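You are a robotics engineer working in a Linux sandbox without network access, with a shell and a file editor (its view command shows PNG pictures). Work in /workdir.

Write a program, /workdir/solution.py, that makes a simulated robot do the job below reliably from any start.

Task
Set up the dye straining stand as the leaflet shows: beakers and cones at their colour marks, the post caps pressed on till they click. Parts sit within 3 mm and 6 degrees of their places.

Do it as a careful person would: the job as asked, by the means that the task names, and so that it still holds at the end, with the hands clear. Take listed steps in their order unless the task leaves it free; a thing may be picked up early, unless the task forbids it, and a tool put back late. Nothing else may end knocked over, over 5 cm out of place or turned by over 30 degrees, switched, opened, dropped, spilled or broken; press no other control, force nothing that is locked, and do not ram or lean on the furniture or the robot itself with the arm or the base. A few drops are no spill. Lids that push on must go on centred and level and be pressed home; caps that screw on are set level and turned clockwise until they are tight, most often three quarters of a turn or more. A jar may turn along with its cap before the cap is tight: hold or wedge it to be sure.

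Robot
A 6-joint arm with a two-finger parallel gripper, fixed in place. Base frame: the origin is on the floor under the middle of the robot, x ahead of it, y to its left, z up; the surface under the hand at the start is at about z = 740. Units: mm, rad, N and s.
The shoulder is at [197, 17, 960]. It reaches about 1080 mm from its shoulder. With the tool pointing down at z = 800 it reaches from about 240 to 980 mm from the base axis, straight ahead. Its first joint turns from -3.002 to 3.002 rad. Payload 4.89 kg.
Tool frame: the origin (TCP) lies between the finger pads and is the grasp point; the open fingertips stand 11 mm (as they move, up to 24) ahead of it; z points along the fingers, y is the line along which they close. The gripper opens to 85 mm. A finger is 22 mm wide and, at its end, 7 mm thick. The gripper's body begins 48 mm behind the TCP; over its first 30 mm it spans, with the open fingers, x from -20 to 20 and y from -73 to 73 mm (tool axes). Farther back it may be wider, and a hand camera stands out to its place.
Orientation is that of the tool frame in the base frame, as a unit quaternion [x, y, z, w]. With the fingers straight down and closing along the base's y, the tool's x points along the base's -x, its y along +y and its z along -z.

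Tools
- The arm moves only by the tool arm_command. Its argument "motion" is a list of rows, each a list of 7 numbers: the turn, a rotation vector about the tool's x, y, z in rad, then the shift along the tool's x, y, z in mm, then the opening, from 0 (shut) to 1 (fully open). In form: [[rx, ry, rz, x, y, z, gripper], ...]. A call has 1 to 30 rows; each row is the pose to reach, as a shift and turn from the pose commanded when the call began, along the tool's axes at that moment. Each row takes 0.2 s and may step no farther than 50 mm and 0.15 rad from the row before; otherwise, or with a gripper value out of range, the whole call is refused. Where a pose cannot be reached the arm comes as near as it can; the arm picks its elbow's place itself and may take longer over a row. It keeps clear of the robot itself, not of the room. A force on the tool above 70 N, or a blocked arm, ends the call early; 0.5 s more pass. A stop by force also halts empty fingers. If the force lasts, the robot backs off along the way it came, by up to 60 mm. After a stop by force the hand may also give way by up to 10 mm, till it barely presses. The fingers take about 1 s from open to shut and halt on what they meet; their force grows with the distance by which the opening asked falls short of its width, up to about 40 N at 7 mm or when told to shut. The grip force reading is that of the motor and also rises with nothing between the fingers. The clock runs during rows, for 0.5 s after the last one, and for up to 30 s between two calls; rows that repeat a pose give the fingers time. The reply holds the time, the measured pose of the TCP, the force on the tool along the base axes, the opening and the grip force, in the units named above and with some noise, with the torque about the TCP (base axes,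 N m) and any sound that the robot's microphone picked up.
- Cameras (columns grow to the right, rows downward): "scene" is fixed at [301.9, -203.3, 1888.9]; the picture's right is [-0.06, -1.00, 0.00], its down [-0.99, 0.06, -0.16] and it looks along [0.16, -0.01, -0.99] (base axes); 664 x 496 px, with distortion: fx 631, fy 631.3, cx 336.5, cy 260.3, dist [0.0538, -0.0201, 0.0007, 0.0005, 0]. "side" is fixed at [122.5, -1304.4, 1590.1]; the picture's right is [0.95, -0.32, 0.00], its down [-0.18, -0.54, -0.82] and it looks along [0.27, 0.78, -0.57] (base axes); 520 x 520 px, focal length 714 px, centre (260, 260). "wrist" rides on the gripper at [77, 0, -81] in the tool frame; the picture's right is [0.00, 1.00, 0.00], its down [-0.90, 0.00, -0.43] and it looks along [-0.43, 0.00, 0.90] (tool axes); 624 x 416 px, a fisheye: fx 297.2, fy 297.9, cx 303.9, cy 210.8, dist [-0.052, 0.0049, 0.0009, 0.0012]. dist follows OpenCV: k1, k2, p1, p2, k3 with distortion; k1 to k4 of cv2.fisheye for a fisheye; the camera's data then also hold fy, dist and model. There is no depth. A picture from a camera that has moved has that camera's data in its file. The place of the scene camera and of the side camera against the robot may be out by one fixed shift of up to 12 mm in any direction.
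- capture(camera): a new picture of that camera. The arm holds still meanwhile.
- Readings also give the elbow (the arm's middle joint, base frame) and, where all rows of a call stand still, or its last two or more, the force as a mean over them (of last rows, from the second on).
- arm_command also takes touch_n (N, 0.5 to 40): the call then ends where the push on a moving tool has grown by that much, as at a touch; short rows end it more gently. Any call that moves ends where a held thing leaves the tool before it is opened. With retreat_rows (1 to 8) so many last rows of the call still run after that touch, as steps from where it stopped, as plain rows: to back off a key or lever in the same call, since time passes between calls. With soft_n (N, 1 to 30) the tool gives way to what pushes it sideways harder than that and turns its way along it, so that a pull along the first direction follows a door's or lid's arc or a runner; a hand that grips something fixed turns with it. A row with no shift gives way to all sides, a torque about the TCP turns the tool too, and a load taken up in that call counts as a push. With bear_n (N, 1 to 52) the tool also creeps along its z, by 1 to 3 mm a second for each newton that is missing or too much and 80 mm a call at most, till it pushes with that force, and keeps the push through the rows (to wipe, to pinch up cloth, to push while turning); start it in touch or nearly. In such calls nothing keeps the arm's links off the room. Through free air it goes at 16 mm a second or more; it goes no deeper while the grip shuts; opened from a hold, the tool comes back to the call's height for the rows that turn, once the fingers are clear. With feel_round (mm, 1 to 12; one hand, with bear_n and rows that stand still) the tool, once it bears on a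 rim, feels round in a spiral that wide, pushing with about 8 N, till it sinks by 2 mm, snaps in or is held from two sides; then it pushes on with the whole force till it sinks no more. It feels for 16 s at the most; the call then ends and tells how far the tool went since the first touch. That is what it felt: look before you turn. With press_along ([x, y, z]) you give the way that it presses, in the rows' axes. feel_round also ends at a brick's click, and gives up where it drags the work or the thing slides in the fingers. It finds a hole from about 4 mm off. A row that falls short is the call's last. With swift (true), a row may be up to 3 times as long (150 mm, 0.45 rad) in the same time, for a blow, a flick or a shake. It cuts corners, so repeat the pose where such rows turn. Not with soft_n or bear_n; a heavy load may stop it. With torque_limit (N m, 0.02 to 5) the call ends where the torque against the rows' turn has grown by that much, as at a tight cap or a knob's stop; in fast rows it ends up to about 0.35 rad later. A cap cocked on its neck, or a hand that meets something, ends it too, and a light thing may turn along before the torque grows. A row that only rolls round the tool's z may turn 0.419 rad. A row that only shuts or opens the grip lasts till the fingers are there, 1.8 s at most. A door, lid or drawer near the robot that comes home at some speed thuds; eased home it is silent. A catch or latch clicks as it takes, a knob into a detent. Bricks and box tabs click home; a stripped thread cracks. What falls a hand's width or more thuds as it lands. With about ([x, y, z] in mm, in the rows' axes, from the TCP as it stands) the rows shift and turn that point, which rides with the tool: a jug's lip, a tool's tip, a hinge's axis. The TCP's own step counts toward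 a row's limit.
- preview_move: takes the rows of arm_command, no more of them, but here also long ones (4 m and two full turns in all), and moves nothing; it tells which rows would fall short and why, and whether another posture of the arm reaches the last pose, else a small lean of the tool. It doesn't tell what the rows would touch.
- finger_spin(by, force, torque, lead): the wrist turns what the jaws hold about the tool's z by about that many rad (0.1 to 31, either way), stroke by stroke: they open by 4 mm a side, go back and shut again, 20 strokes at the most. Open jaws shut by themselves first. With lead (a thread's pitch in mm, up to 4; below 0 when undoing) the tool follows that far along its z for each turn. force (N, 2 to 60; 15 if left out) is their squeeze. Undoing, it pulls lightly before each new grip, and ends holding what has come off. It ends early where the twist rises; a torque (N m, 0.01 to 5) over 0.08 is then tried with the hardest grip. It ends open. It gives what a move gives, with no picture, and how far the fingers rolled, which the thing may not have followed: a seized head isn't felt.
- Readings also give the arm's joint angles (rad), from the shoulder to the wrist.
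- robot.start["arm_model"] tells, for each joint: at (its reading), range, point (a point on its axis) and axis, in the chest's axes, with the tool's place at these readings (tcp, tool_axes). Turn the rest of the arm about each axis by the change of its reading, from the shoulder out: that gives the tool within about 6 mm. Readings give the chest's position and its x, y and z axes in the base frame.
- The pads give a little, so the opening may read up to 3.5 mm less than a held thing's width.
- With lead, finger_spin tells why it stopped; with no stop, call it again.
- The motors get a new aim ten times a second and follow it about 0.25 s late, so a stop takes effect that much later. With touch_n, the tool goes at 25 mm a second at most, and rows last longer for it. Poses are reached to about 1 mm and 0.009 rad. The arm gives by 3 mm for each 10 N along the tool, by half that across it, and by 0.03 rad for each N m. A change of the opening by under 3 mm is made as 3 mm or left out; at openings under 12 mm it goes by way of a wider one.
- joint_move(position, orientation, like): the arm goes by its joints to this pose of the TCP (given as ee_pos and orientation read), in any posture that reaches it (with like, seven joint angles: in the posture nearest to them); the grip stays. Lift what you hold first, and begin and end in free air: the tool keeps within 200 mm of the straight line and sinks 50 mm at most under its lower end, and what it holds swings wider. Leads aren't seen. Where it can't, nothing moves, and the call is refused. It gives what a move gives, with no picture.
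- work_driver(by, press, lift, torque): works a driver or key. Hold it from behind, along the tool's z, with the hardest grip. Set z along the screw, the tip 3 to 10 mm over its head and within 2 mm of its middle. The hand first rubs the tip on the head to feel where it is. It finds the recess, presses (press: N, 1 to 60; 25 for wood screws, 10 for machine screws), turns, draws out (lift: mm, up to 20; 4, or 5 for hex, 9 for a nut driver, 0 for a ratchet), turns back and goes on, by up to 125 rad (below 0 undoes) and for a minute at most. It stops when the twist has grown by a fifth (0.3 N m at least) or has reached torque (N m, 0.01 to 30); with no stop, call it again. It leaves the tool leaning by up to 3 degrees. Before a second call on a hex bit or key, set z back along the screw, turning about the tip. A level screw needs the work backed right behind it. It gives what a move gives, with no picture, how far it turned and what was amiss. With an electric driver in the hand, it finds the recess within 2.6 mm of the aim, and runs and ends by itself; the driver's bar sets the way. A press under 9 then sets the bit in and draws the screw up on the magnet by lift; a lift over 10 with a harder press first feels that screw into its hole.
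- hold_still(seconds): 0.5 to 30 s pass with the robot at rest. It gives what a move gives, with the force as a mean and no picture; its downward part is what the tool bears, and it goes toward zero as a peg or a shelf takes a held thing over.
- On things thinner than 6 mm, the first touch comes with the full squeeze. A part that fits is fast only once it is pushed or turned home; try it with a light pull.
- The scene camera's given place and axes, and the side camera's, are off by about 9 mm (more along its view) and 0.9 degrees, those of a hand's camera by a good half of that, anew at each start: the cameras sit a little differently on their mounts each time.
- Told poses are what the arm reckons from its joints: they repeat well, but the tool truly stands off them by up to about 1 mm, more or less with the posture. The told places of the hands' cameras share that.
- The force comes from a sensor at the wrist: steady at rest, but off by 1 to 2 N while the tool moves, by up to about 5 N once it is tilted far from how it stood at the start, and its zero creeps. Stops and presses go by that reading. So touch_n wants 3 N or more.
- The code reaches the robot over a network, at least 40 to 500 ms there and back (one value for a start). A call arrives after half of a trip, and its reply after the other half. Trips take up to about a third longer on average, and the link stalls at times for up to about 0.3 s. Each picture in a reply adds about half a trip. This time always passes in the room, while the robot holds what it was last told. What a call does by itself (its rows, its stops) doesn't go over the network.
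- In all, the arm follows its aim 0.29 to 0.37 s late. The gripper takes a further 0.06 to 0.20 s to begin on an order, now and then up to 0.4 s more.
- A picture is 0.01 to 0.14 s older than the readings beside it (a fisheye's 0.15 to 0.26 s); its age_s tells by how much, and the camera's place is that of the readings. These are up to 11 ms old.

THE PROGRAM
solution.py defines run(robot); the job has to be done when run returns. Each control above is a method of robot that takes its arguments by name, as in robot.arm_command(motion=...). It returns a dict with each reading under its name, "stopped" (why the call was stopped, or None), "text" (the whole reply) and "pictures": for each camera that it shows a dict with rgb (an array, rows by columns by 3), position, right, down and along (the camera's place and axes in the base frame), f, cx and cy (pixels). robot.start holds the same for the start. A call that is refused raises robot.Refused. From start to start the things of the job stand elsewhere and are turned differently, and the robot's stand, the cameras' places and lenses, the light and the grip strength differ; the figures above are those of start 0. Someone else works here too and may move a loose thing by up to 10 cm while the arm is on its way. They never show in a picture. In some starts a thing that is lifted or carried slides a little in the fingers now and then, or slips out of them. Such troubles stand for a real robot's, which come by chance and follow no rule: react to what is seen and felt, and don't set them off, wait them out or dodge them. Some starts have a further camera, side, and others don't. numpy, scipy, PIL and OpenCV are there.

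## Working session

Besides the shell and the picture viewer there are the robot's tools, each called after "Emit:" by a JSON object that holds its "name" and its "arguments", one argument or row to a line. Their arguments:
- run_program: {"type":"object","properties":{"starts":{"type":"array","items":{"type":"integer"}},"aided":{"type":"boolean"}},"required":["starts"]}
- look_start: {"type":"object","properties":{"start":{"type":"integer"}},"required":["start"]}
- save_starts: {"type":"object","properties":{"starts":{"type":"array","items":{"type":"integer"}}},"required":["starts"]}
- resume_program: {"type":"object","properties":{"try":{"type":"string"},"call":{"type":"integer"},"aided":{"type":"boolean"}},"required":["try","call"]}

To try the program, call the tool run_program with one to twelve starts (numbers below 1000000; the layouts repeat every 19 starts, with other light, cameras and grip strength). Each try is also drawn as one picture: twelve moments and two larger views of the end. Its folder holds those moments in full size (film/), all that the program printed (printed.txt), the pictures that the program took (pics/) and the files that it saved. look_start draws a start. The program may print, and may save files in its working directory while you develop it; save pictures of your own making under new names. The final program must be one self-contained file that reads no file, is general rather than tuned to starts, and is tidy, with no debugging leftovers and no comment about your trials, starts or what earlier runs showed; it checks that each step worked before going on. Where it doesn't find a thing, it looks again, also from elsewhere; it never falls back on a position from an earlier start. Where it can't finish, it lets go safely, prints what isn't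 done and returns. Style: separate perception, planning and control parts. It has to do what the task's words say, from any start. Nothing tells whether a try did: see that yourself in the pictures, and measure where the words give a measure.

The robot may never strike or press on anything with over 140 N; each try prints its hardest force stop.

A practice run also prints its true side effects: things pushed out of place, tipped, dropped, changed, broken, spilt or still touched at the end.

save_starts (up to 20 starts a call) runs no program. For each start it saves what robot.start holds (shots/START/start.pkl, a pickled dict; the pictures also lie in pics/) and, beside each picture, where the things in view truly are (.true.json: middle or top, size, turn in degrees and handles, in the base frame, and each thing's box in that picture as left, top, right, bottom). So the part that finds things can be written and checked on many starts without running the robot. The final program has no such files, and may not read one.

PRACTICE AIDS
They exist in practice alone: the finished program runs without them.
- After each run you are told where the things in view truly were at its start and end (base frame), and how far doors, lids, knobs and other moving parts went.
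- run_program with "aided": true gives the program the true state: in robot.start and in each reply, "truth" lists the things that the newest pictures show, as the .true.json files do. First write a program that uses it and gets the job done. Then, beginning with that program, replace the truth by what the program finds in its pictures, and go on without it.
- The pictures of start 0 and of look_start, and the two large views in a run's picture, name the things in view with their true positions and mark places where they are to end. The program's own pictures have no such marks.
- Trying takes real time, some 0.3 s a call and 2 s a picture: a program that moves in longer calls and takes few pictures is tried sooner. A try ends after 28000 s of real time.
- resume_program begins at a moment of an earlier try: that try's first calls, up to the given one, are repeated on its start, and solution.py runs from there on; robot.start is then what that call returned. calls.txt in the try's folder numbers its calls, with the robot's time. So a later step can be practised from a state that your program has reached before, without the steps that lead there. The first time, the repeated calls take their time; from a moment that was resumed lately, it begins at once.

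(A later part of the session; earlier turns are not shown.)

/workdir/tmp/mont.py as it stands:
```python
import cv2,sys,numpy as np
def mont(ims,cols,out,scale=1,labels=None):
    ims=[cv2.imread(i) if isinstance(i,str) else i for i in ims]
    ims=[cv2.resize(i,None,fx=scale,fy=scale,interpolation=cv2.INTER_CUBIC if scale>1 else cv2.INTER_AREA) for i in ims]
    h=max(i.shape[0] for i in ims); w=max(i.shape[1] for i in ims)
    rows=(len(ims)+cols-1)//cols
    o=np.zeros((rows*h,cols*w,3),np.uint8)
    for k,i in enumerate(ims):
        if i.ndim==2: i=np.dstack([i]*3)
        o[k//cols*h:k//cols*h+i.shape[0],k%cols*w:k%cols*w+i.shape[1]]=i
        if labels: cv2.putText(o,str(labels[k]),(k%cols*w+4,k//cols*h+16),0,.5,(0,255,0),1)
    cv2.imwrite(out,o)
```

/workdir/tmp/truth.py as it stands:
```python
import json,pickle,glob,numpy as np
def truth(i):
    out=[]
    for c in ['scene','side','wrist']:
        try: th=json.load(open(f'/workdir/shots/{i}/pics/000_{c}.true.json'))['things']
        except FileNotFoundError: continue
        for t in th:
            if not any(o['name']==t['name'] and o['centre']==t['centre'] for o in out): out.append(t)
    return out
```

```bash
cd /workdir && cat tmp/devtail.py tmp/lib.py tmp/show.py; ls runs/018_start56 | head; grep -nE "STEP|SETBACK|leant|SHOULDER|STROKE" runs/018_start56/dev.txt
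```

```text
# ---- development logging ----
import pickle, traceback, functools, os
np.set_printoptions(precision=2, suppress=True, linewidth=190)
class _D: views=[]; truth=None; calls=0; log=None; job=None; n=0; t0=time.time()
def dprint(*a):
    if _D.log is None: _D.log=open('dev.txt','w',buffering=1)
    print(*a,file=_D.log)
def _p(at): return '(%.1f %.1f %.1f | yaw %.1f tilt %.1f)'%(*at[:3,3],heading(at[:3,0]),angle(at[:3,2],Z))
def _wrap(cls,name,after=None,before=None):
    f=getattr(cls,name)
    @functools.wraps(f)
    def g(*a,**k):
        b=before(*a,**k) if before else None
        r=f(*a,**k)
        if after: after(r,b,*a,**k)
        return r
    setattr(cls,name,g)
def _look(v,b,arm):
    j=_D.job; _D.n+=1; _D.views=_D.views[-1:]+[v]
    os.makedirs('v',exist_ok=True)
    d=dict(truth=_D.truth,rgb=cv2.imencode('.png',v.rgb)[1],tool=v.tool,mount=v.mount,opening=v.opening,focal=v.focal,centre=v.centre,bend=v.bend,
           bodies={n:(x.shape.name,x.pose) for n,x in j.scene.bodies.items()} if j.scene else {},held=(j.held.shape.name,j.held.pose) if j.held else None,mat=j.scene.mat.pose if j.scene and j.scene.mat else None)
    pickle.dump(d,open('v/%03d.pkl'%_D.n,'wb'))
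    dprint('   look',_D.n,'t=%.0f'%arm.reading['time'],'aim-view',(b[:3,3]-v.tool[:3,3]),'%.2f'%apart(b,v.tool)[1])
_wrap(Arm,'look',_look,lambda arm:arm.aim.copy())
def _send(r,b,arm,poses,**o):
    txt=[l for l in arm.reading['text'].split('\n') if l.split(':')[0] not in ('time','ee_pos','orientation','force','moment','opening','grasp_force','joint angles','elbow',"joints allow a turn about the tool's z of",'chest position','chest axes')]
    txt=[l for l in txt if not l.startswith('mean force')]
    js=[j for j in map(_D.job.kinematics.reach,poses[::2]+poses[-1:]) if j is not None]
    if js and min(j[1] for j in js)<-.22: txt.append('SHOULDER %.2f'%min(j[1] for j in js))
    if o or not r or txt:
        dprint('   send',len(poses),{k:v for k,v in o.items() if k!='press_along'},'ok' if r else 'NOT','short',poses[-1][:3,3]-arm.measured[:3,3],'F',arm.force,'op',arm.opening,' '.join(txt).replace('the force on the tool changed by as much as was asked; the commanded pose now lies on the row\'s line, as far along as the tool got','TOUCH')[:260])
_wrap(Arm,'send',_send)
def _step(j,s):
    _D.drop=None
    dprint('STEP',s.name,'t=%.0f real=%.0f call=%d'%(j.arm.reading['time'],time.time()-_D.t0,_D.calls))
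    pickle.dump(dict(bodies={n:(x.shape.name,x.pose) for n,x in j.scene.bodies.items()},seated=list(j.scene.seated),mat=j.scene.mat.pose,level=j.scene.level,mount=j.arm.mount,aim=j.arm.aim,bias=j.arm.bias,grip=j.arm.grip,reading={k:v for k,v in j.arm.reading.items() if k!='truth'},model=_D.model),open('state%d.pkl'%_D.calls,'wb'))
_wrap(Job,'attempt',before=_step)
def _insp(r,b,j):
    dprint('  inspect',[(n,round(s.support,2),s.count) for n in j.scene.seated for s in [fit(j.scene.bodies[n],_D.views[-2:],j.scene.others(n),(1,1,1),(.5,.5,1),(3,2))]])
_wrap(Job,'inspect',_insp)
class _Robot:
    def __init__(s,r): s.r=r; s.start=dict(r.start); s.Refused=r.Refused
    def __getattr__(s,n):
        def f(**k):
            if time.time()-_D.t0>2900: raise SystemExit('practice time is up')
            _D.calls+=1; r=getattr(s.r,n)(**k)
            if n=='capture' and r.get('truth'):
                t=r['truth']; _D.truth=t['things'] if isinstance(t,dict) else t
            return r
        return f
def _resume(j,d):
    S={s.name:s for s in [RACK,make_base([CUES[c] for c in COLOURS]),POST,PLATE,BRIDGE,SIEVE,CAP,PESTLE,*BEAKERS.values(),*CONES.values()]}
    B={n:Body(S[s],p) for n,(s,p) in d['bodies'].items()}
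    j.scene=sc=Scene(B['base']); sc.bodies=B; sc.mat=Body(MAT,d['mat']); sc.level=d['level']; sc.table=sc.level-MAT_HEIGHT
    sc.seated={s.name:s for st in j.stages for s in st if s.name in d['seated']}
    j.planner=Planner(j.kinematics,sc,j.allowed)
    for k in ('mount','aim','bias','grip','reading'): setattr(j.arm,k,d[k])
    sc.grades={n:SEEN for n in B}; sv=j.survey; j.find_stand=lambda:'resumed'; j.survey=lambda o=None:None if isinstance(o,str) else sv(o)
_wrap(Job,'choose',lambda r,b,j,s:r and dprint('  plan',r[0],'final' if r[2] else 'REGRIP',_p(r[1].start),'lean %.0f/%.0f yaw %.0f/%.0f open %.0f'%(lean(r[1].start@r[1].grip),lean(r[1].goal@r[1].grip),heading(-(r[1].start@r[1].grip)[:3,0]),heading(-(r[1].goal@r[1].grip)[:3,0]),r[1].opening)))
_wrap(Planner,'stroke',lambda r,b,p,n:dprint('  STROKE',n,r and (_p(r[0]),r[1][:3,3]-r[0][:3,3])))
_wrap(Scene,'locate',lambda r,b,s,n,v,*a,**k:dprint('  locate',n,r,_p(s.bodies[n].pose),'moved',s.bodies[n].middle-b,'sup %.2f'%fit(s.bodies[n],v,s.others(n),(.01,)*3,(.01,)*3,(2,)).support),lambda s,n,v,*a,**k:s.bodies[n].middle)
def _tr(b):
    if not _D.truth: return ''
    t=min(_D.truth,key=lambda t:np.linalg.norm(t['centre']-b.middle)); return 'TRUE %s err %s tilt %s'%(t['name'],b.middle-t['centre'],t['tilt'])
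_wrap(Scene,'study',lambda r,b,s,n,v:dprint('  study',n,r,_p(s.bodies[n].pose),'moved',s.bodies[n].middle-b,'sup %.2f'%fit(s.bodies[n],v,s.others(n),(.01,)*3,(.01,)*3,(2,)).support,_tr(s.bodies[n])),lambda s,n,v:s.bodies[n].middle)
_wrap(Scene,'stayed',lambda r,b,s,n,v:s.grades[n]==STUDIED and dprint('  stayed',r,'sup %.2f'%fit(s.bodies[n],[v],s.others(n),(1,1,.5),(.5,)*3,(3,2)).support))
def _rev(r,b,s,*a,**k):
    for n,x in b.items():
        if x is not s.bodies[n]: dprint('  REVIEW moved',n,s.bodies[n].middle-x.middle)
_wrap(Scene,'review',_rev,lambda s,*a,**k:dict(s.bodies))
_wrap(Scene,'add_parts',lambda r,b,s,*a,**k:dprint('  parts missing',[x.name for x in r],'mat',s.mat is not None,[(n,round(angle(x.axis,Z))) for n,x in s.bodies.items() if angle(x.axis,Z)>1]))
_wrap(Scene,'fit_stand',lambda r,b,s,*a:dprint('    stand',r,s.base.pose[:3,3]-b[:3,3],'%.2f'%apart(b,s.base.pose)[1]),lambda s,*a:s.base.pose)
_wrap(Scene,'fit_seated',lambda r,b,s,n,*a:dprint('    seated',n,s.bodies[n].pose[:3,3]-b[:3,3],'rel',apply(inverse(s.base.pose@s.seated[n].seat),s.bodies[n].pose[:3,3])),lambda s,n,*a:s.bodies[n].pose)
_wrap(Job,'grasp',lambda r,b,j,*a:dprint('  grasped op',j.arm.opening,'of',HOLDS[j.held.shape].width,'gf',j.arm.reading['grasp_force']))
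_fit_held=fit_held
def fit_held(held,view,others,*a):
    r=_fit_held(held,view,others,*a); R=view.tool[:3,:3]
    dprint('    held sup %.2f n %d'%(r.support,r.count),'d',R.T@(r.body.middle-held.middle),'rot',np.degrees(R.T@rotation_vector(r.body.pose@inverse(held.pose))),'' if a[1] else 'FRESH')
    if _D.truth:
        t=min(_D.truth,key=lambda t:np.linalg.norm(t['centre']-r.body.middle))
        dprint('    TRUE',t['name'],'in tool',apply(inverse(view.tool),t['centre']),'err',R.T@(r.body.middle-t['centre']),'tilt',t['tilt'],'est %.1f'%angle(r.body.axis,Z))
    return r
_steadiness=steadiness
def steadiness(*a):
    r=_steadiness(*a)
    if r<.6: dprint('    STEADINESS %.2f'%r)
    return r
_D.drop=None; _D.rng=None; _D.dropped=set()
def _carry(j,step,goal):
    cfg=_cfg(j)
    if step.name not in _D.dropped and _D.rng.random()<cfg.get(step.shape.name.split()[-1],0):
        far=np.linalg.norm((j.arm.aim-goal)[:2,3])
        _D.drop=4 if _D.rng.random()<.1 else 6+int(_D.rng.random()*(far/20+4))
    _D.dropped.add(step.name)
def _cfg(j):
    _D.rng=_D.rng or np.random.default_rng(int(abs(j.scene.base.pose[:3,3].sum())*1e4)%2**31)
    return eval(open('/workdir/drops.txt').read()) if os.path.exists('/workdir/drops.txt') else {}
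_choose=Job.choose; _D.flipped=set()
def _flip(j,step):
    r=_choose(j,step); kind=step.shape.name.split()[-1]; cfg=_cfg(j)
    if r and kind not in _D.flipped and _D.rng.random()<cfg.get('flip '+kind,0):
        name=r[0]; body,others=j.scene.bodies[name],j.scene.others(name); j.planner.arm_costs={}
        for spot in j.planner.free_spots(others):
            if p:=j.planner.transfer(body,others,j.planner.placings(step.shape,120,spot,others),(58,80)):
                dprint('INDUCED flip',_p(p.goal)); _D.flipped.add(kind); _D.dropped.add(step.name); return name,p,False
    return r
Job.choose=_flip
def _carried(*a): _D.drop=None
_wrap(Job,'carry',_carried,_carry)
_send0=Arm.send
def _dsend(arm,poses,**o):
    if _D.drop is None: return _send0(arm,poses,**o)
    if _D.drop>=len(poses): _D.drop-=len(poses); return _send0(arm,poses,**o)
    k,_D.drop=_D.drop,None; poses=poses[:k+2]; poses=poses+[poses[-1]]*2; m=arm.motion(poses)
    for row in m[k:]: row[6]=(arm.opening+12)/85
    arm.reading=arm.robot.arm_command(motion=m[:30]); arm.aim=arm.measured
    dprint('INDUCED drop at',arm.aim[:3,3],'heard' in arm.reading['text']); return False
Arm.send=_dsend
_misfit=misfit
def misfit(body,seat):
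    r=_misfit(body,seat); dprint('    misfit',np.array(r)); return r
_run=run
def run(robot):
    init=Job.__init__
    robot=_Robot(robot); state=None
    if robot.start.get('time',0)>1 or 'arm_model' not in robot.start or 'time' not in robot.start:
        state=pickle.load(open(open('/workdir/resume.txt').read().strip(),'rb')); robot.start.update(state['model']); robot.start.update(state['reading'])
    _D.model={k:robot.start[k] for k in ('arm_model','chest position','chest axes')}
    def patched(self,robot):
        init(self,robot); _D.job=self
        if state: _resume(self,state)
    Job.__init__=patched
    ex=Setback.__init__
    def sb(self,*a): dprint('SETBACK',*a); ex(self,*a)
    Setback.__init__=sb
    try: _run(robot)
    except Exception: dprint(traceback.format_exc()); raise
    finally: dprint('TRUTH',[(t['name'],t['foot_top_z']) for t in _D.truth or []]); dprint('END real=%.0f'%(time.time()-_D.t0),time.strftime('%X',time.gmtime(_D.t0)))
import sys,pickle,time,glob
sys.path.insert(0,'/workdir/tmp')
src=''.join(open(f).read() for f in sorted(glob.glob('/workdir/src/*.py')))
open('/workdir/tmp/sol.py','w').write(src)
from sol import *
import sol
from mont import mont
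from truth import truth
np.set_printoptions(precision=2,suppress=True,linewidth=170)
def draw(view,bodies,others=(),zoom=1,crop=None,reach=2):
    im=cv2.resize(view.rgb[:,:,::-1],None,fx=zoom,fy=zoom,interpolation=cv2.INTER_CUBIC)
    for b in bodies:
        t=Trace(b,view,[o for o in others if o is not b])
        if len(t.place)<4: continue
        place,across,scale,off,w=t.match(b.pose,reach)
        for p,o,ww in zip(view.project(place),off,w):
            good=ww/(1+o**4)>.4
            cv2.circle(im,tuple(np.round(((p+.5)*zoom-.5)*8).astype(int)),5,(0,255,0) if good else (0,0,255),-1,cv2.LINE_AA,3)
    if crop is not None:
        c=view.project(crop[0])*zoom; r=int(crop[1]*zoom)
        im=cv2.getRectSubPix(im,(2*r,2*r),tuple(map(float,c)))
    return im
SHAPES={s.name:s for s in [RACK,make_base([CUES[c] for c in COLOURS]),POST,PLATE,BRIDGE,SIEVE,CAP,PESTLE,*BEAKERS.values(),*CONES.values()]}
def rdir(r): return sorted(glob.glob(f'/workdir/runs/*{r}'))[-1]
def load(r,k):
    d=pickle.load(open(f'{rdir(r)}/v/{k:03d}.pkl','rb'))
    cam=d['tool']@NOMINAL_MOUNT
    v=View(dict(position=cam[:3,3],right=cam[:3,0],down=cam[:3,1],along=cam[:3,2],f=d['focal'][0],fy=d['focal'][1],cx=d['centre'][0],cy=d['centre'][1],dist=d['bend'],model='fisheye',rgb=cv2.imdecode(d['rgb'],1)),d['mount'],d['opening'])
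    B={n:Body(SHAPES[s],p) for n,(s,p) in d['bodies'].items()}
    H=Body(SHAPES[d['held'][0]],v.tool@d['held'][1]) if d['held'] else None
    v.mat=Body(MAT,d['mat']) if d['mat'] is not None else None
    return v,B,H
def scene_of(v,B):
    sc=Scene(B['base']); sc.bodies=dict(B); sc.grades={n:SEEN for n in B}; sc.mat=v.mat
    steps={s.name:s for st in leaflet(COLOURS) for s in st}
    sc.seated={n:steps[n] for n in B if n in steps}
    return sc
def state(r,call):
    d=pickle.load(open(f'{rdir(r)}/state{call}.pkl','rb'))
    B={n:Body(SHAPES[s],p) for n,(s,p) in d['bodies'].items()}
    sc=Scene(B['base']); sc.bodies=B; sc.mat=Body(MAT,d['mat']); sc.level=d['level']; sc.table=sc.level-MAT_HEIGHT
    steps={s.name:s for st in leaflet(COLOURS) for s in st}
    sc.seated={n:steps[n] for n in d['seated']}; sc.grades={n:SEEN for n in B}
    kin=Kinematics(d['model'])
    return sc,Planner(kin,sc,lambda a,b:True),steps,d
def P(at): return '(%.1f %.1f %.1f | yaw %.1f tilt %.1f)'%(*at[:3,3],heading(at[:3,0]),angle(at[:3,2],Z))
from lib import *
r=sys.argv[1]; ks=[int(k) for k in sys.argv[2].split(',')]; z=float(sys.argv[3]) if len(sys.argv)>3 else 1; raw=len(sys.argv)>4
ims=[]
for k in ks:
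    v,B,H=load(r,k); bs=list(B.values())+([H] if H else [])
    ims.append(draw(v,[] if raw else bs,bs,z)[:,int(50*z):int(560*z)])
mont(ims,min(len(ims),max(1,int(1600/(510*z)))),'/workdir/tmp/a.png',1,ks)
calls.txt
dev.txt
film
film.png
pics
printed.txt
solution.py
state115.pkl
state135.pkl
state150.pkl
12:STEP well plate t=49 real=126 call=26
44:STEP first post t=119 real=236 call=50
77:STEP second post t=163 real=336 call=69
121:STEP yellow beaker t=219 real=504 call=96
154:STEP pink beaker t=261 real=591 call=115
187:STEP teal beaker t=304 real=685 call=135
198:SETBACK the teal beaker slipped out of the fingers
203:STEP teal beaker t=333 real=741 call=150
242:STEP bridge t=406 real=887 call=183
277:STEP first cap t=448 real=980 call=203
441:SETBACK the first cap would not go into its place
452:STEP first cap t=726 real=1978 call=350
613:SETBACK the first cap would not go into its place
624:STEP second cap t=981 real=2825 call=478
```

```bash
cd /workdir && grep -nE "STEP|SETBACK|leant|SHOULDER|STROKE" runs/018_start60/dev.txt; grep -lE "leant|SHOULDER" runs/018_*/dev.txt; ls runs/018_start60
```

```text
12:STEP well plate t=45 real=122 call=26
44:STEP first post t=118 real=251 call=61
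77:STEP second post t=161 real=348 call=80
109:STEP yellow beaker t=208 real=457 call=101
142:STEP pink beaker t=255 real=553 call=142
175:STEP teal beaker t=297 real=645 call=163
208:STEP bridge t=358 real=780 call=228
242:STEP first cap t=398 real=879 call=248
281:STEP second cap t=472 real=1045 call=285
312:STEP yellow cone t=516 real=1175 call=307
323:SETBACK the yellow cone slipped out of the fingers
328:STEP yellow cone t=545 real=1240 call=322
368:STEP pink cone t=630 real=1405 call=392
379:SETBACK the pink cone slipped out of the fingers
384:STEP pink cone t=658 real=1462 call=407
423:STEP teal cone t=725 real=1593 call=439
456:STEP sieve for the yellow cone t=764 real=1695 call=458
491:STEP sieve for the pink cone t=803 real=1784 call=478
498:SETBACK the fingers did not close on the sieve
503:STEP sieve for the pink cone t=829 real=1818 call=491
543:STEP sieve for the teal cone t=914 real=1970 call=524
576:STEP pestle t=953 real=2054 call=543
runs/018_start55/dev.txt
calls.txt
dev.txt
film
film.png
pics
printed.txt
solution.py
state101.pkl
state142.pkl
state163.pkl
state228.pkl
state248.pkl
state26.pkl
state285.pkl
state307.pkl
state322.pkl
state392.pkl
state407.pkl
state439.pkl
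state458.pkl
state478.pkl
state491.pkl
state524.pkl
state543.pkl
state61.pkl
state80.pkl
v
```

```bash
cd /workdir && sed -n 242,345p runs/018_start56/dev.txt | cut -c1-220
```

```text
STEP bridge t=406 real=887 call=183
    misfit [ 153.04 -117.86    0.23]
  plan loose bridge 0 final (445.4 -189.4 748.8 | yaw -90.0 tilt 0.0) lean 0/0 yaw -90/-90 open 72
   look 57 t=410 aim-view [ 0.56 -0.16  0.65] 0.03
  locate loose bridge 0 True (445.3 -189.7 748.8 | yaw 89.9 tilt 0.0) moved [-0.05 -0.24  0.02] sup 0.96
   send 12 {'touch_n': 4} ok short [-0.29  0.41 -0.13] F [0.1 0.6 0.9] op 72.0 
   look 58 t=419 aim-view [-0.5   0.11 -0.54] 0.09
    held sup 0.88 n 233 d [0.44 0.14 0.01] rot [-0.12 -0.01  0.  ] FRESH
    TRUE bridge in tool [-0.23 -0.81 16.17] err [ 0.67  0.95 -0.17] tilt 0 est 0.1
  grasped op 58.0 of 58 gf 20.1
   look 59 t=425 aim-view [ 0.28 -0.33  0.63] 0.31
    STEADINESS 0.21
    held sup 0.90 n 250 d [-0.18 -0.03  7.26] rot [ 0.32 -0.27  0.08] 
    TRUE bridge in tool [-0.35 -0.48 23.07] err [0.61 0.59 0.19] tilt 0 est 0.4
    stand True [-0.06  0.07 -0.12] 0.01
   send 9 {'touch_n': 6} ok short [ 0.17  0.81 -0.15] F [ 0.2  1.1 -0.3] op 58.0 
   look 60 t=432 aim-view [ 0.28  0.42 -0.26] 0.27
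    held sup 0.84 n 252 d [0.01 0.05 0.  ] rot [-0.08 -0.01 -0.03] 
    TRUE bridge in tool [-0.63 -0.36 23.48] err [ 0.9   0.52 -0.22] tilt 0 est 0.3
    stand True [-0.02  0.01 -0.04] 0.00
    seated first post [0. 0. 0.] rel [-0.16 -0.22 -0.01]
    seated second post [0. 0. 0.] rel [ 0.32 -0.47 -0.01]
   send 2 {'touch_n': 6} ok short [ 0.53 -0.67 -0.3 ] F [ 0.2  0.7 -0.2] op 58.0 
   send 2 {'touch_n': 5} ok short [ 0.13 -0.57  0.1 ] F [ 0.2  0.6 -0.3] op 58.0 
   send 20 {'touch_n': 5} NOT short [ 0.23 -0.47 -3.2 ] F [-0.1  1.1  1.2] op 58.0 stopped in row 20: TOUCH
   look 61 t=442 aim-view [-0.23  0.41  0.47] 0.12
    held sup 0.77 n 251 d [-0.01 -0.05  0.01] rot [-0.05 -0.01  0.01] 
    TRUE bridge in tool [-0.19 -0.61 22.91] err [0.45 0.73 0.36] tilt 0 est 0.1
    misfit [ 0.01 -0.28  0.19]
    misfit [ 0.01 -0.28  0.19]
   look 62 t=448 aim-view [-0.12 -0.22 -0.1 ] 0.50
    stand True [-0.14 -0.21  0.03] 0.01
    misfit [ 0.07 -0.24  0.23]
    seated bridge [ 0.06 -0.01 -0.  ] rel [ 0.01  0.06 -0.  ]
    seated bridge [ 0.  0. -0.] rel [ 0.01  0.07 -0.  ]
STEP first cap t=448 real=980 call=203
   look 63 t=453 aim-view [ 0.91 -0.08  1.54] 0.21
   look 64 t=459 aim-view [ 0.06 -0.41  0.24] 0.26
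   look 65 t=465 aim-view [0.13 0.05 0.12] 0.15
  study loose cap 0 True (424.3 -475.4 748.8 | yaw -0.0 tilt 0.0) moved [0.04 0.18 0.01] sup 0.88 TRUE post cap err [ 0.29  0.58 -0.18] tilt 0
   look 66 t=465 aim-view [0. 0. 0.] 0.00
   look 67 t=477 aim-view [-0.17  0.22  0.21] 0.11
   look 68 t=483 aim-view [ 0.2  -0.69  0.2 ] 0.06
  study loose cap 1 True (445.3 -519.5 748.8 | yaw 0.0 tilt 0.0) moved [-0.04  0.29  0.01] sup 0.90 TRUE post cap err [ 21.26 -43.49  -0.19] tilt 0
  plan loose cap 0 final (424.3 -475.4 748.8 | yaw -60.0 tilt 0.0) lean 0/0 yaw -60/-45 open 36
   look 69 t=492 aim-view [-0.08  0.6  -0.7 ] 0.24
  stayed True sup 0.76
   send 12 {'touch_n': 4} ok short [-0.78 -0.2  -0.2 ] F [0.2 0.5 0.4] op 36.4 
   look 70 t=501 aim-view [-0.32 -0.49 -0.23] 0.38
    held sup 0.58 n 68 d [-1.21 -0.02  0.  ] rot [-0.05 -0.    0.  ] FRESH
    TRUE post cap in tool [-0.6  -1.03 18.04] err [-0.61  1.01  0.14] tilt 0 est 0.1
  grasped op 22.1 of 22 gf 17.8
   look 71 t=514 aim-view [ 1.78  0.63 -1.67] 0.36
    held sup 0.78 n 68 d [-0.05 -0.02  0.  ] rot [-0.03 -0.    0.  ] 
    TRUE post cap in tool [-0.22 -0.53 17.76] err [-1.04  0.49  0.43] tilt 0 est 0.3
    stand True [0.06 0.19 0.1 ] 0.04
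   send 9 {'touch_n': 6} ok short [-0.26  0.09  0.52] F [0.  0.6 0.5] op 22.1 
   look 72 t=518 aim-view [-0.18  0.28  0.39] 0.27
    held sup 0.77 n 68 d [ 0.03 -0.02  0.  ] rot [-0.06 -0.    0.  ] 
    TRUE post cap in tool [-0.64 -0.96 17.79] err [-0.59  0.9   0.39] tilt 0 est 0.2
    stand True [0.06 0.01 0.06] 0.01
    seated first post [-0.08 -0.11  0.  ] rel [-0.05 -0.29 -0.01]
   send 2 {'touch_n': 6} ok short [ 0.15 -0.3  -0.46] F [0.1 0.8 0.2] op 22.1 
   send 2 {'touch_n': 5} ok short [-0.05 -0.3  -0.46] F [0.5 0.9 0.4] op 22.1 
   send 12 {'touch_n': 5} NOT short [ 0.25  0.1  -3.96] F [0.1 0.9 1.5] op 22.1 stopped in row 12: TOUCH
   look 73 t=526 aim-view [-0.15 -0.22 -0.26] 0.02
    held sup 0.58 n 68 d [ 0.13 -0.07  0.  ] rot [ 0.  0. -0.] 
    TRUE post cap in tool [-0.25 -0.3  18.46] err [-0.86  0.18 -0.27] tilt 0 est 0.3
    misfit [0.21 1.23 0.32]
   send 8 {'bear_n': 32} ok short [-1.4  0.   4.3] F [-2.   2.6 33.3] op 22.1 
   send 8 {'bear_n': 44} ok short [-0.6  0.3  0.1] F [-1.8  3.2 44.1] op 22.1 
    misfit [ 1.06 -2.88  0.32]
   look 74 t=541 aim-view [ 1.79 -0.34  3.24] 0.96
    STEADINESS 0.07
    held sup 0.81 n 68 d [-1.08  0.15 -2.48] rot [ 0.17  1.29 -0.  ] 
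    TRUE post cap in tool [-0.52 -0.63 13.71] err [-1.67  0.66  1.99] tilt 1 est 2.0
    stand True [-0.02  0.06  0.02] 0.00
    seated first post [-0.06 -0.09  0.  ] rel [ 0.04 -0.35 -0.01]
   send 2 {'touch_n': 6} ok short [-0.05 -0.37 -0.38] F [0.1 1.  0. ] op 22.1 
   look 75 t=544 aim-view [ 0.05  0.   -0.49] 0.38
    held sup 0.80 n 68 d [-0.   -0.02  0.  ] rot [-0.02 -0.    0.  ] 
    TRUE post cap in tool [-0.61 -1.03 14.21] err [-1.58  1.04  1.49] tilt 0 est 0.4
    stand True [-0.07 -0.06  0.09] 0.01
    seated first post [-0.03 -0.04  0.  ] rel [ 0.08 -0.38 -0.01]
   send 2 {'touch_n': 6} ok short [0.1  0.17 0.69] F [0.1 0.6 0.2] op 22.1 
   send 2 {'touch_n': 5} ok short [-0.35  0.42  0.19] F [0.3 0.5 0.5] op 22.1 
   send 12 {'touch_n': 5} NOT short [-0.45  0.72 -2.61] F [-0.2  0.7  1.5] op 22.1 stopped in row 12: TOUCH
   look 76 t=552 aim-view [-0.15 -0.44  0.04] 0.02
    held sup 0.72 n 50 d [ 0.01  0.01 -0.  ] rot [-0. -0.  0.] 
    TRUE post cap in tool [-0.14 -1.13 13.37] err [-2.04  1.16  2.33] tilt 1 est 0.3
    misfit [ 1.84 -0.43  0.1 ]
   send 8 {'bear_n': 32} ok short [-0.6  0.1  0.3] F [-2.7  2.7 30.8] op 22.1 
   send 8 {'bear_n': 44} ok short [-0.3  0.1  0. ] F [-2.5  2.9 44.3] op 22.1 
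    misfit [ 1.62 -0.22  0.35]
   look 77 t=568 aim-view [ 1.49 -0.88  3.49] 0.51
    held sup 0.75 n 68 d [ 0.01 -0.01  0.  ] rot [-0.01 -0.    0.  ] 
    TRUE post cap in tool [-0.38 -0.58 13.81] err [-1.78  0.6   1.89] tilt 1 est 0.7
    stand True [ 0.07 -0.06 -0.02] 0.02
    seated first post [ 0.06  0.08 -0.  ] rel [ 0.   -0.32 -0.01]
   send 2 {'touch_n': 6} ok short [ 0.07  0.37 -0.32] F [ 0.1  1.  -0.3] op 22.1 
   look 78 t=570 aim-view [ 0.11  0.19 -0.65] 0.26
    held sup 0.80 n 67 d [-0.02 -0.02  0.  ] rot [-0.03 -0.    0.  ] 
    TRUE post cap in tool [-0.38 -0.71 14.43] err [-1.8   0.72  1.27] tilt 0 est 0.4
    stand True [0.06 0.04 0.05] 0.01
```

```bash
cd /workdir && sed -n 312,505p runs/018_start60/dev.txt | grep -v "stand True\|seated " | cut -c1-220; grep -nE "leant|SHOULDER" runs/018_start55/dev.txt
```

```text
STEP yellow cone t=516 real=1175 call=307
    misfit [455.14 -71.65   0.1 ]
  plan loose yellow cone 0 final (496.0 -768.6 754.7 | yaw -75.0 tilt 0.0) lean 0/0 yaw -75/-60 open 70
   look 71 t=520 aim-view [ 0.73 -0.17  0.33] 0.23
  locate loose yellow cone 0 True (496.1 -769.1 754.8 | yaw -4.8 tilt 0.0) moved [ 0.09 -0.51  0.07] sup 0.81
   send 12 {'touch_n': 4} ok short [-0.28 -0.07 -0.1 ] F [-0.3  0.3 -0.2] op 70.3 
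   look 72 t=529 aim-view [-0.32  0.4  -0.47] 0.61
    held sup 0.61 n 155 d [ 0.35 -0.08 -0.  ] rot [-0.07 -0.    0.  ] FRESH
    TRUE yellow filter cone in tool [ 0.36 -0.56 40.46] err [-0.01  0.48  0.38] tilt 0 est 0.6
  grasped op 53.6 of 56.2 gf 14.8
   send 30 {} NOT short [  9.87 138.17  40.87] F [0.5 0.5 0. ] op 47.9 heard: thud stopped in row 23: the held thing left the tool; the commanded pose is now the measured one
SETBACK the yellow cone slipped out of the fingers
   look 73 t=542 aim-view [ 0.22 -0.41  0.16] 0.23
   look 74 t=545 aim-view [ 0.19  0.24 -0.25] 0.21
  inspect [('well plate', np.float64(0.96), 218), ('first post', np.float64(0.79), 51), ('second post', np.float64(0.8), 44), ('yellow beaker', np.float64(0.75), 110), ('pink beaker', np.float64(0.62), 126), ('teal beake
STEP yellow cone t=545 real=1240 call=322
   look 75 t=549 aim-view [-0.56 -0.95 -0.14] 0.54
  locate loose yellow cone 0 True (321.8 -482.6 752.2 | yaw 90.5 tilt 65.0) moved [ -3.88   3.39 -15.86] sup 0.66
   look 76 t=556 aim-view [ 0.66  0.62 -0.41] 0.30
   look 77 t=562 aim-view [-0.28  0.02  0.22] 0.29
   look 78 t=567 aim-view [ 0.22 -0.07  0.18] 0.24
  study loose yellow cone 0 True (321.2 -482.5 752.4 | yaw 143.9 tilt 65.0) moved [-0.48  0.13  0.2 ] sup 0.62 TRUE yellow filter cone err [ 0.91 -0.19 -1.05] tilt 66
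    misfit [185.97 -94.08  64.97]
  plan loose yellow cone 0 final (321.2 -482.5 752.4 | yaw 58.1 tilt 65.0) lean 42/24 yaw 73/-60 open 70
   look 79 t=590 aim-view [ 0.53 -0.38  0.3 ] 0.21
  stayed True sup 0.66
   send 18 {'touch_n': 4} ok short [-0.27  0.8   0.19] F [-0.4  1.4 -1.2] op 69.9 
   look 80 t=600 aim-view [-0.09  0.55 -0.3 ] 0.32
    held sup 0.40 n 101 d [-0.18 -0.08  0.  ] rot [-0.06 -0.    0.03] FRESH
    TRUE yellow filter cone in tool [12.84  0.73 37.33] err [-0.25 -0.82  0.42] tilt 66 est 65.0
  grasped op 53.6 of 56.2 gf 17.2
   look 81 t=610 aim-view [-0.51 -0.32  0.08] 0.18
    STEADINESS 0.35
    held sup 0.55 n 137 d [-0.94 -0.1  -0.06] rot [ 0.08  0.18 -0.  ] 
    TRUE yellow filter cone in tool [12.3  -0.43 37.6 ] err [-0.46  0.33  0.09] tilt 1 est 0.2
   send 9 {'touch_n': 6} ok short [0.15 0.   0.12] F [-0.5  0.3 -0.2] op 53.6 
   look 82 t=614 aim-view [ 0.02 -0.03  0.06] 0.27
    held sup 0.62 n 137 d [ 0.02 -0.07  0.  ] rot [ 0.04  0.   -0.02] 
    TRUE yellow filter cone in tool [12.24 -0.98 38.23] err [-0.38  0.81 -0.55] tilt 1 est 0.3
   send 2 {'touch_n': 6} ok short [ 0.14 -0.05  0.06] F [-0.2  0.2 -0.3] op 53.6 
   send 2 {'touch_n': 5} ok short [ 0.04 -0.05  0.26] F [-0.5 -0.3  0.1] op 53.6 
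   send 21 {'touch_n': 5} NOT short [ 0.04  0.05 -3.54] F [-0.8  1.   1.2] op 53.6 stopped in row 21: TOUCH
   look 83 t=623 aim-view [ 0.09  0.04 -0.26] 0.16
    held sup 0.67 n 137 d [ 0.02 -0.06 -0.  ] rot [ 0.06  0.   -0.02] 
    TRUE yellow filter cone in tool [12.66 -0.87 38.04] err [-0.78  0.64 -0.35] tilt 0 est 0.4
    misfit [0.23 0.8  0.19]
    misfit [0.23 0.8  0.19]
   look 84 t=630 aim-view [ 0.01 -0.17 -0.03] 0.02
    misfit [ 0.92 -0.82  0.46]
STEP pink cone t=630 real=1405 call=392
    misfit [235.67 -71.74   0.11]
  plan loose pink cone 0 final (496.0 -620.7 754.7 | yaw -60.0 tilt 0.0) lean 0/0 yaw -60/-60 open 70
   look 85 t=634 aim-view [1.69 0.61 0.04] 0.31
  locate loose pink cone 0 True (495.8 -621.2 754.7 | yaw -6.4 tilt 0.0) moved [-0.14 -0.48  0.02] sup 0.80
   send 12 {'touch_n': 4} ok short [-0.25 -0.16 -0.24] F [-0.2  1.5  0.1] op 69.9 
   look 86 t=642 aim-view [-0.61  0.1  -0.56] 0.25
    held sup 0.59 n 150 d [ 0.11 -0.21 -0.  ] rot [-0.   -0.    0.01] FRESH
    TRUE pink filter cone in tool [ 0.95 -1.26 41.53] err [-0.85  1.05 -0.54] tilt 0 est 0.2
  grasped op 53.6 of 56.2 gf 15.0
   send 30 {} NOT short [121.11  21.48  61.81] F [-0.4  0.4 -1.3] op 47.9 heard: thud stopped in row 21: the held thing left the tool; the commanded pose is now the measured one
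SETBACK the pink cone slipped out of the fingers
   look 87 t=655 aim-view [ 0.13 -0.42 -0.07] 0.31
   look 88 t=658 aim-view [ 0.12  0.7  -0.06] 0.28
  inspect [('well plate', np.float64(0.95), 233), ('first post', np.float64(0.76), 36), ('second post', np.float64(0.81), 46), ('yellow beaker', np.float64(0.75), 72), ('pink beaker', np.float64(0.6), 126), ('teal beaker
STEP pink cone t=658 real=1462 call=407
   look 89 t=663 aim-view [-0.42 -0.47  0.17] 0.38
  locate loose pink cone 0 True (322.5 -448.7 754.7 | yaw -5.1 tilt 0.0) moved [ -5.74 -37.39   6.34] sup 0.71
   look 90 t=668 aim-view [ 0.63  0.   -1.05] 0.41
   look 91 t=674 aim-view [-0.61 -0.46  0.65] 0.35
   look 92 t=679 aim-view [0.69 0.32 0.05] 0.29
  study loose pink cone 0 True (324.0 -449.5 749.3 | yaw 0.7 tilt 0.3) moved [ 1.66 -0.89 -5.36] sup 0.82 TRUE pink filter cone err [ 0.15 -0.62  0.83] tilt 0
    misfit [138.14 -77.31   0.21]
  plan loose pink cone 0 final (324.0 -449.5 749.3 | yaw -75.0 tilt 0.3) lean 0/0 yaw -75/-60 open 70
   look 93 t=691 aim-view [-0.32  0.28  0.17] 0.43
  stayed True sup 0.84
   send 12 {'touch_n': 4} ok short [-0.11 -0.27  0.17] F [-0.3  0.8 -0.5] op 70.7 
   look 94 t=700 aim-view [-0.45 -0.44 -0.68] 0.30
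    held sup 0.62 n 158 d [ 0.58 -0.25  0.  ] rot [-0.06  0.    0.  ] FRESH
    TRUE pink filter cone in tool [ 0.29 -0.65 42.25] err [ 0.29  0.4  -1.68] tilt 0 est 0.3
  grasped op 53.6 of 56.2 gf 16.3
   look 95 t=706 aim-view [0.32 0.22 0.3 ] 0.30
    held sup 0.56 n 158 d [ 0.2  -0.04  0.  ] rot [-0. -0. -0.] 
    TRUE pink filter cone in tool [ 0.07 -1.07 42.17] err [ 0.7   0.78 -1.59] tilt 0 est 0.3
   send 9 {'touch_n': 6} ok short [0.16 0.25 0.21] F [-0.5  0.7  0. ] op 53.6 
   look 96 t=710 aim-view [-0.05 -0.02  0.22] 0.29
    held sup 0.59 n 157 d [-0.1  -0.08  0.  ] rot [-0.02  0.   -0.  ] 
    TRUE pink filter cone in tool [-0.18 -0.4  42.15] err [ 0.85  0.03 -1.58] tilt 0 est 0.2
   send 2 {'touch_n': 6} ok short [ 0.12  0.11 -0.9 ] F [-0.4  0.8 -1. ] op 53.6 
   send 2 {'touch_n': 5} ok short [ 0.32  0.11 -0.7 ] F [-0.5  0.9 -0.3] op 53.6 
   send 21 {'touch_n': 5} NOT short [ 0.12 -0.09 -4.5 ] F [-0.5  1.  -0.1] op 53.6 stopped in row 21: TOUCH
   look 97 t=719 aim-view [-0.31  0.1   0.42] 0.06
    held sup 0.53 n 158 d [ 0. -0.  0.] rot [-0.06  0.   -0.01] 
    TRUE pink filter cone in tool [ 0.8  -0.57 41.43] err [-0.12  0.19 -0.85] tilt 0 est 0.3
    misfit [0.43 1.07 0.46]
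    misfit [0.43 1.07 0.46]
   look 98 t=725 aim-view [-0.04 -0.46  0.41] 0.02
    misfit [ 0.89 -0.46  0.31]
STEP teal cone t=725 real=1593 call=439
    misfit [235.07 -71.65   0.11]
  plan loose teal cone 0 final (495.8 -694.5 754.6 | yaw -60.0 tilt 0.0) lean 0/0 yaw -60/-60 open 70
   look 99 t=729 aim-view [ 1.16  0.86 -1.74] 0.32
  locate loose teal cone 0 True (496.0 -695.2 754.7 | yaw 3.4 tilt 0.0) moved [ 0.23 -0.7   0.08] sup 0.82
   send 12 {'touch_n': 4} ok short [-0.41 -0.94 -0.16] F [-1.1  1.  -0.6] op 70.7 
   look 100 t=737 aim-view [-0.21 -0.54  0.16] 0.53
    held sup 0.64 n 135 d [-0.79 -0.09 -0.  ] rot [-0.13 -0.   -0.  ] FRESH
    TRUE teal filter cone in tool [ 0.43 -0.93 40.8 ] err [-1.22  0.83  0.1 ] tilt 0 est 0.3
  grasped op 53.6 of 56.2 gf 15.1
   look 101 t=745 aim-view [-0.74  0.66 -1.01] 0.44
    held sup 0.62 n 155 d [-0.12  0.01 -0.  ] rot [-0.03 -0.   -0.  ] 
    TRUE teal filter cone in tool [ 0.16 -0.72 40.69] err [-1.07  0.63  0.22] tilt 1 est 0.3
   send 9 {'touch_n': 6} ok short [0.33 0.26 0.67] F [-0.7  0.9 -0.6] op 53.6 
   look 102 t=748 aim-view [0.08 0.32 0.28] 0.34
    held sup 0.59 n 156 d [ 0.04 -0.01 -0.  ] rot [-0.06 -0.   -0.  ] 
    TRUE teal filter cone in tool [-0.18 -0.34 40.29] err [-0.69  0.24  0.62] tilt 0 est 0.3
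   send 2 {'touch_n': 6} ok short [-0.11  0.43 -1.03] F [-0.4  0.9 -0.4] op 53.6 
   send 2 {'touch_n': 5} ok short [ 0.09  0.33 -1.23] F [-0.9  1.3  0.1] op 53.6 
   send 21 {'touch_n': 5} ok short [-0.11 -0.37 -2.63] F [-0.6  1.4  4.2] op 53.6 
   look 103 t=757 aim-view [ 0.17 -0.27 -2.2 ] 0.45
    held sup 0.55 n 135 d [ 0.11  0.06 -0.  ] rot [-0.05 -0.    0.  ] 
    TRUE teal filter cone in tool [-0.06 -0.18 40.76] err [-0.7   0.14  0.14] tilt 0 est 0.3
    misfit [ 0.64 -0.8   0.31]
    misfit [ 0.64 -0.8   0.31]
   look 104 t=764 aim-view [0.22 0.19 2.23] 0.03
    misfit [ 0.62 -0.58  0.36]
STEP sieve for the yellow cone t=764 real=1695 call=458
    misfit [ 292.5  -136.61    0.11]
    misfit [ 480.11 -136.8     0.11]
    misfit [ 456.46 -136.63    0.11]
  plan loose sieve 0 final (385.8 -602.0 748.7 | yaw -60.0 tilt 0.0) lean 0/0 yaw -60/-60 open 70
   look 105 t=768 aim-view [-0.36 -0.39  0.08] 0.18
  locate loose sieve 0 True (386.3 -602.5 748.7 | yaw 0.0 tilt 0.0) moved [ 0.5  -0.5   0.04] sup 0.95
   send 12 {'touch_n': 4} ok short [-0.25  0.51 -0.08] F [-0.8  0.8  0.3] op 70.7 
   look 106 t=776 aim-view [-0.15 -0.15 -0.7 ] 0.18
    held sup 0.84 n 105 d [ 0.29 -0.11  0.  ] rot [0.02 0.   0.  ] FRESH
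    TRUE mesh sieve in tool [ 1.1  -1.11 22.18] err [-0.81  1.   -0.85] tilt 0 est 0.1
  grasped op 55.5 of 56.2 gf 24.5
   look 107 t=786 aim-view [-0.26  0.43  0.33] 0.19
    held sup 0.87 n 105 d [ 0.01 -0.06  0.  ] rot [0.01 0.   0.  ] 
    TRUE mesh sieve in tool [ 1.31 -0.6  21.55] err [-1.01  0.43 -0.23] tilt 0 est 0.2
   send 9 {'touch_n': 6} ok short [ 0.32  0.32 -0.09] F [-0.8  0.2 -0.2] op 55.5 
   look 108 t=790 aim-view [ 0.44  0.15 -0.1 ] 0.26
    held sup 0.84 n 105 d [-0.02 -0.02  0.  ] rot [0.06 0.   0.  ] 
    TRUE mesh sieve in tool [ 1.11 -0.51 22.06] err [-0.83  0.32 -0.73] tilt 0 est 0.3
   send 2 {'touch_n': 6} ok short [-0.86  0.1   0.  ] F [-0.8  0.7 -0.3] op 55.5 
   send 2 {'touch_n': 5} ok short [-0.96  0.2  -0.3 ] F [-1.1  0.   0.1] op 55.5 
   send 11 {'touch_n': 5} NOT short [-0.56 -0.6  -3.3 ] F [-0.7  0.   1.2] op 55.5 stopped in row 11: TOUCH
   look 109 t=797 aim-view [-0.15 -0.01 -0.04] 0.19
    held sup 0.86 n 105 d [ 0.05 -0.    0.  ] rot [0.07 0.   0.  ] 
    TRUE mesh sieve in tool [ 1.04 -0.53 21.31] err [-0.71  0.34  0.02] tilt 0 est 0.4
    misfit [0.97 0.34 0.25]
    misfit [0.97 0.34 0.25]
   look 110 t=803 aim-view [ 0.32 -0.08  0.28] 0.02
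    misfit [ 0.66 -0.18  0.3 ]
STEP sieve for the pink cone t=803 real=1784 call=478
    misfit [ 409.95 -136.93    0.11]
    misfit [ 383.08 -136.76    0.11]
  plan loose sieve 2 final (408.2 -771.0 748.7 | yaw -15.0 tilt 0.0) lean 0/0 yaw -15/-60 open 70
   look 111 t=809 aim-view [ 1.98 -0.06  0.29] 0.63
  locate loose sieve 2 True (408.5 -771.0 748.7 | yaw 0.0 tilt 0.0) moved [ 0.31 -0.03  0.03] sup 0.95
   send 12 {'touch_n': 4} ok short [ 0.09  0.11 -0.18] F [-0.4  0.7  0.2] op 70.3 
SETBACK the fingers did not close on the sieve
   look 112 t=825 aim-view [ 1.79 -0.1  -0.08] 0.34
   look 113 t=829 aim-view [ 0.13  0.5  -0.43] 0.27
  inspect [('well plate', np.float64(0.93), 233), ('first post', np.float64(0.81), 41), ('second post', np.float64(0.75), 28), ('yellow beaker', np.float64(0.76), 73), ('pink beaker', np.float64(0.56), 85), ('teal beaker
STEP sieve for the pink cone t=829 real=1818 call=491
   look 114 t=834 aim-view [ 1.93 -0.33 -0.16] 0.28
  locate loose sieve 2 True (462.6 -698.8 748.7 | yaw 0.0 tilt 0.0) moved [54.18 72.24 -0.02] sup 0.92
1:   send 1 {} ok short [0.  0.1 0. ] F [0.  0.1 0.1] op 85.1 SHOULDER -0.32
2:   send 4 {} ok short [-0.    0.54  0.  ] F [ 0.  -0.2  0.3] op 85.1 SHOULDER -0.26
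```

```bash
cd /workdir && for r in runs/018_start*; do echo $r; grep -E "grasped op 2[12].* of 22|bear_n': (32|44)" $r/dev.txt | cut -c1-160 | tail -n +3 | head -6; done
```

```text
runs/018_start38
  grasped op 21.6 of 22 gf 30.5
   send 8 {'bear_n': 32} ok short [-1.1  0.9  3.7] F [-1.1  1.7 32.1] op 21.6 heard: snap
  grasped op 21.6 of 22 gf 27.1
   send 8 {'bear_n': 32} NOT short [-0.7  1.3 11.2] F [-3.   1.  31.1] op 21.6 heard: snap
runs/018_start39
  grasped op 21.9 of 22 gf 18.4
   send 8 {'bear_n': 32} ok short [-1.   0.   4.5] F [-2.2  2.2 32.3] op 21.9 heard: snap
  grasped op 21.6 of 22 gf 18.2
   send 8 {'bear_n': 32} ok short [0.3 0.5 4. ] F [-1.9  0.4 32.3] op 21.6 heard: snap
runs/018_start42
  grasped op 21.6 of 22 gf 23.0
   send 8 {'bear_n': 32} ok short [-0.7  0.2  4.5] F [-1.5  1.7 30.7] op 21.6 heard: snap
  grasped op 22.0 of 22 gf 23.8
   send 8 {'bear_n': 32} ok short [-0.6  0.6  4.1] F [-1.4  1.9 30.8] op 21.6 heard: snap
runs/018_start44
  grasped op 21.6 of 22 gf 25.9
   send 8 {'bear_n': 32} ok short [-0.8  0.8  4.8] F [-2.9  2.  31.4] op 21.6 heard: snap
  grasped op 21.6 of 22 gf 26.6
   send 8 {'bear_n': 32} ok short [-0.4  1.2  4.4] F [-2.1  2.6 33.1] op 21.6 heard: snap
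runs/018_start45
  grasped op 21.7 of 22 gf 22.4
   send 8 {'bear_n': 32} ok short [-1.5  0.4  4.7] F [-2.6  1.9 30.7] op 21.7 heard: snap
  grasped op 21.7 of 22 gf 22.5
   send 8 {'bear_n': 32} ok short [-0.6  0.9  4.8] F [-2.8  2.8 32.1] op 21.7 heard: snap
runs/018_start49
  grasped op 21.8 of 22 gf 26.0
   send 8 {'bear_n': 32} ok short [-0.7  0.6  4.1] F [-1.4  1.  31.7] op 21.8 heard: snap
  grasped op 21.1 of 22 gf 26.1
  grasped op 22.1 of 22 gf 26.3
  grasped op 21.8 of 22 gf 26.4
   send 8 {'bear_n': 32} ok short [-1.   1.7  3.8] F [-0.9  1.7 31.8] op 21.8 heard: snap
runs/018_start51
  grasped op 22.0 of 22 gf 41.3
  grasped op 21.6 of 22 gf 37.7
   send 8 {'bear_n': 32} ok short [-0.8  0.7  4.5] F [-1.9  0.8 30.6] op 21.6 heard: snap
  grasped op 21.6 of 22 gf 33.9
   send 8 {'bear_n': 32} ok short [-0.6  1.1  4.3] F [-1.5  2.  31.9] op 21.6 heard: snap
runs/018_start53
  grasped op 21.6 of 22 gf 35.2
   send 8 {'bear_n': 32} ok short [-0.8  0.4  4.6] F [-0.1  1.4 31.5] op 21.6 heard: snap
  grasped op 21.6 of 22 gf 35.5
   send 8 {'bear_n': 32} ok short [-1.1  1.   3.8] F [-0.5  1.6 32.1] op 21.6 heard: snap
runs/018_start54
  grasped op 22.1 of 22 gf 23.1
  grasped op 22.1 of 22 gf 23.5
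  grasped op 22.1 of 22 gf 23.2
   send 8 {'bear_n': 32} ok short [-0.9  0.4  3. ] F [-1.9  2.3 31.6] op 22.1 heard: snap
  grasped op 22.1 of 22 gf 23.6
  grasped op 22.1 of 22 gf 23.2
runs/018_start55
  grasped op 21.7 of 22 gf 32.6
   send 8 {'bear_n': 32} ok short [-1.4  0.3  3.7] F [-1.8  1.1 32.1] op 21.7 heard: snap
  grasped op 22.0 of 22 gf 32.8
   send 8 {'bear_n': 32} ok short [-0.5  0.8  4.3] F [-1.7  1.1 31. ] op 22.0 heard: snap
runs/018_start56
  grasped op 22.1 of 22 gf 17.8
   send 8 {'bear_n': 32} ok short [-1.4  0.   4.3] F [-2.   2.6 33.3] op 22.1 
   send 8 {'bear_n': 44} ok short [-0.6  0.3  0.1] F [-1.8  3.2 44.1] op 22.1 
   send 8 {'bear_n': 32} ok short [-0.6  0.1  0.3] F [-2.7  2.7 30.8] op 22.1 
   send 8 {'bear_n': 44} ok short [-0.3  0.1  0. ] F [-2.5  2.9 44.3] op 22.1 
   send 8 {'bear_n': 32} NOT short [-1.3  0.4  8. ] F [-2.2 -0.1 31.2] op 22.1 
runs/018_start60
  grasped op 21.7 of 22 gf 23.9
   send 8 {'bear_n': 32} ok short [-0.8  1.   4.7] F [-2.6  2.9 31.8] op 21.7 heard: snap
  grasped op 21.7 of 22 gf 24.1
   send 8 {'bear_n': 32} NOT short [ 0.2  1.3 12.2] F [-1.5  1.2 32.9] op 21.7 heard: snap
```

```bash
cd /workdir/tmp && python3 show.py 018_start56 73,74,76 1.05 raw
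```

```text
(no output)
```

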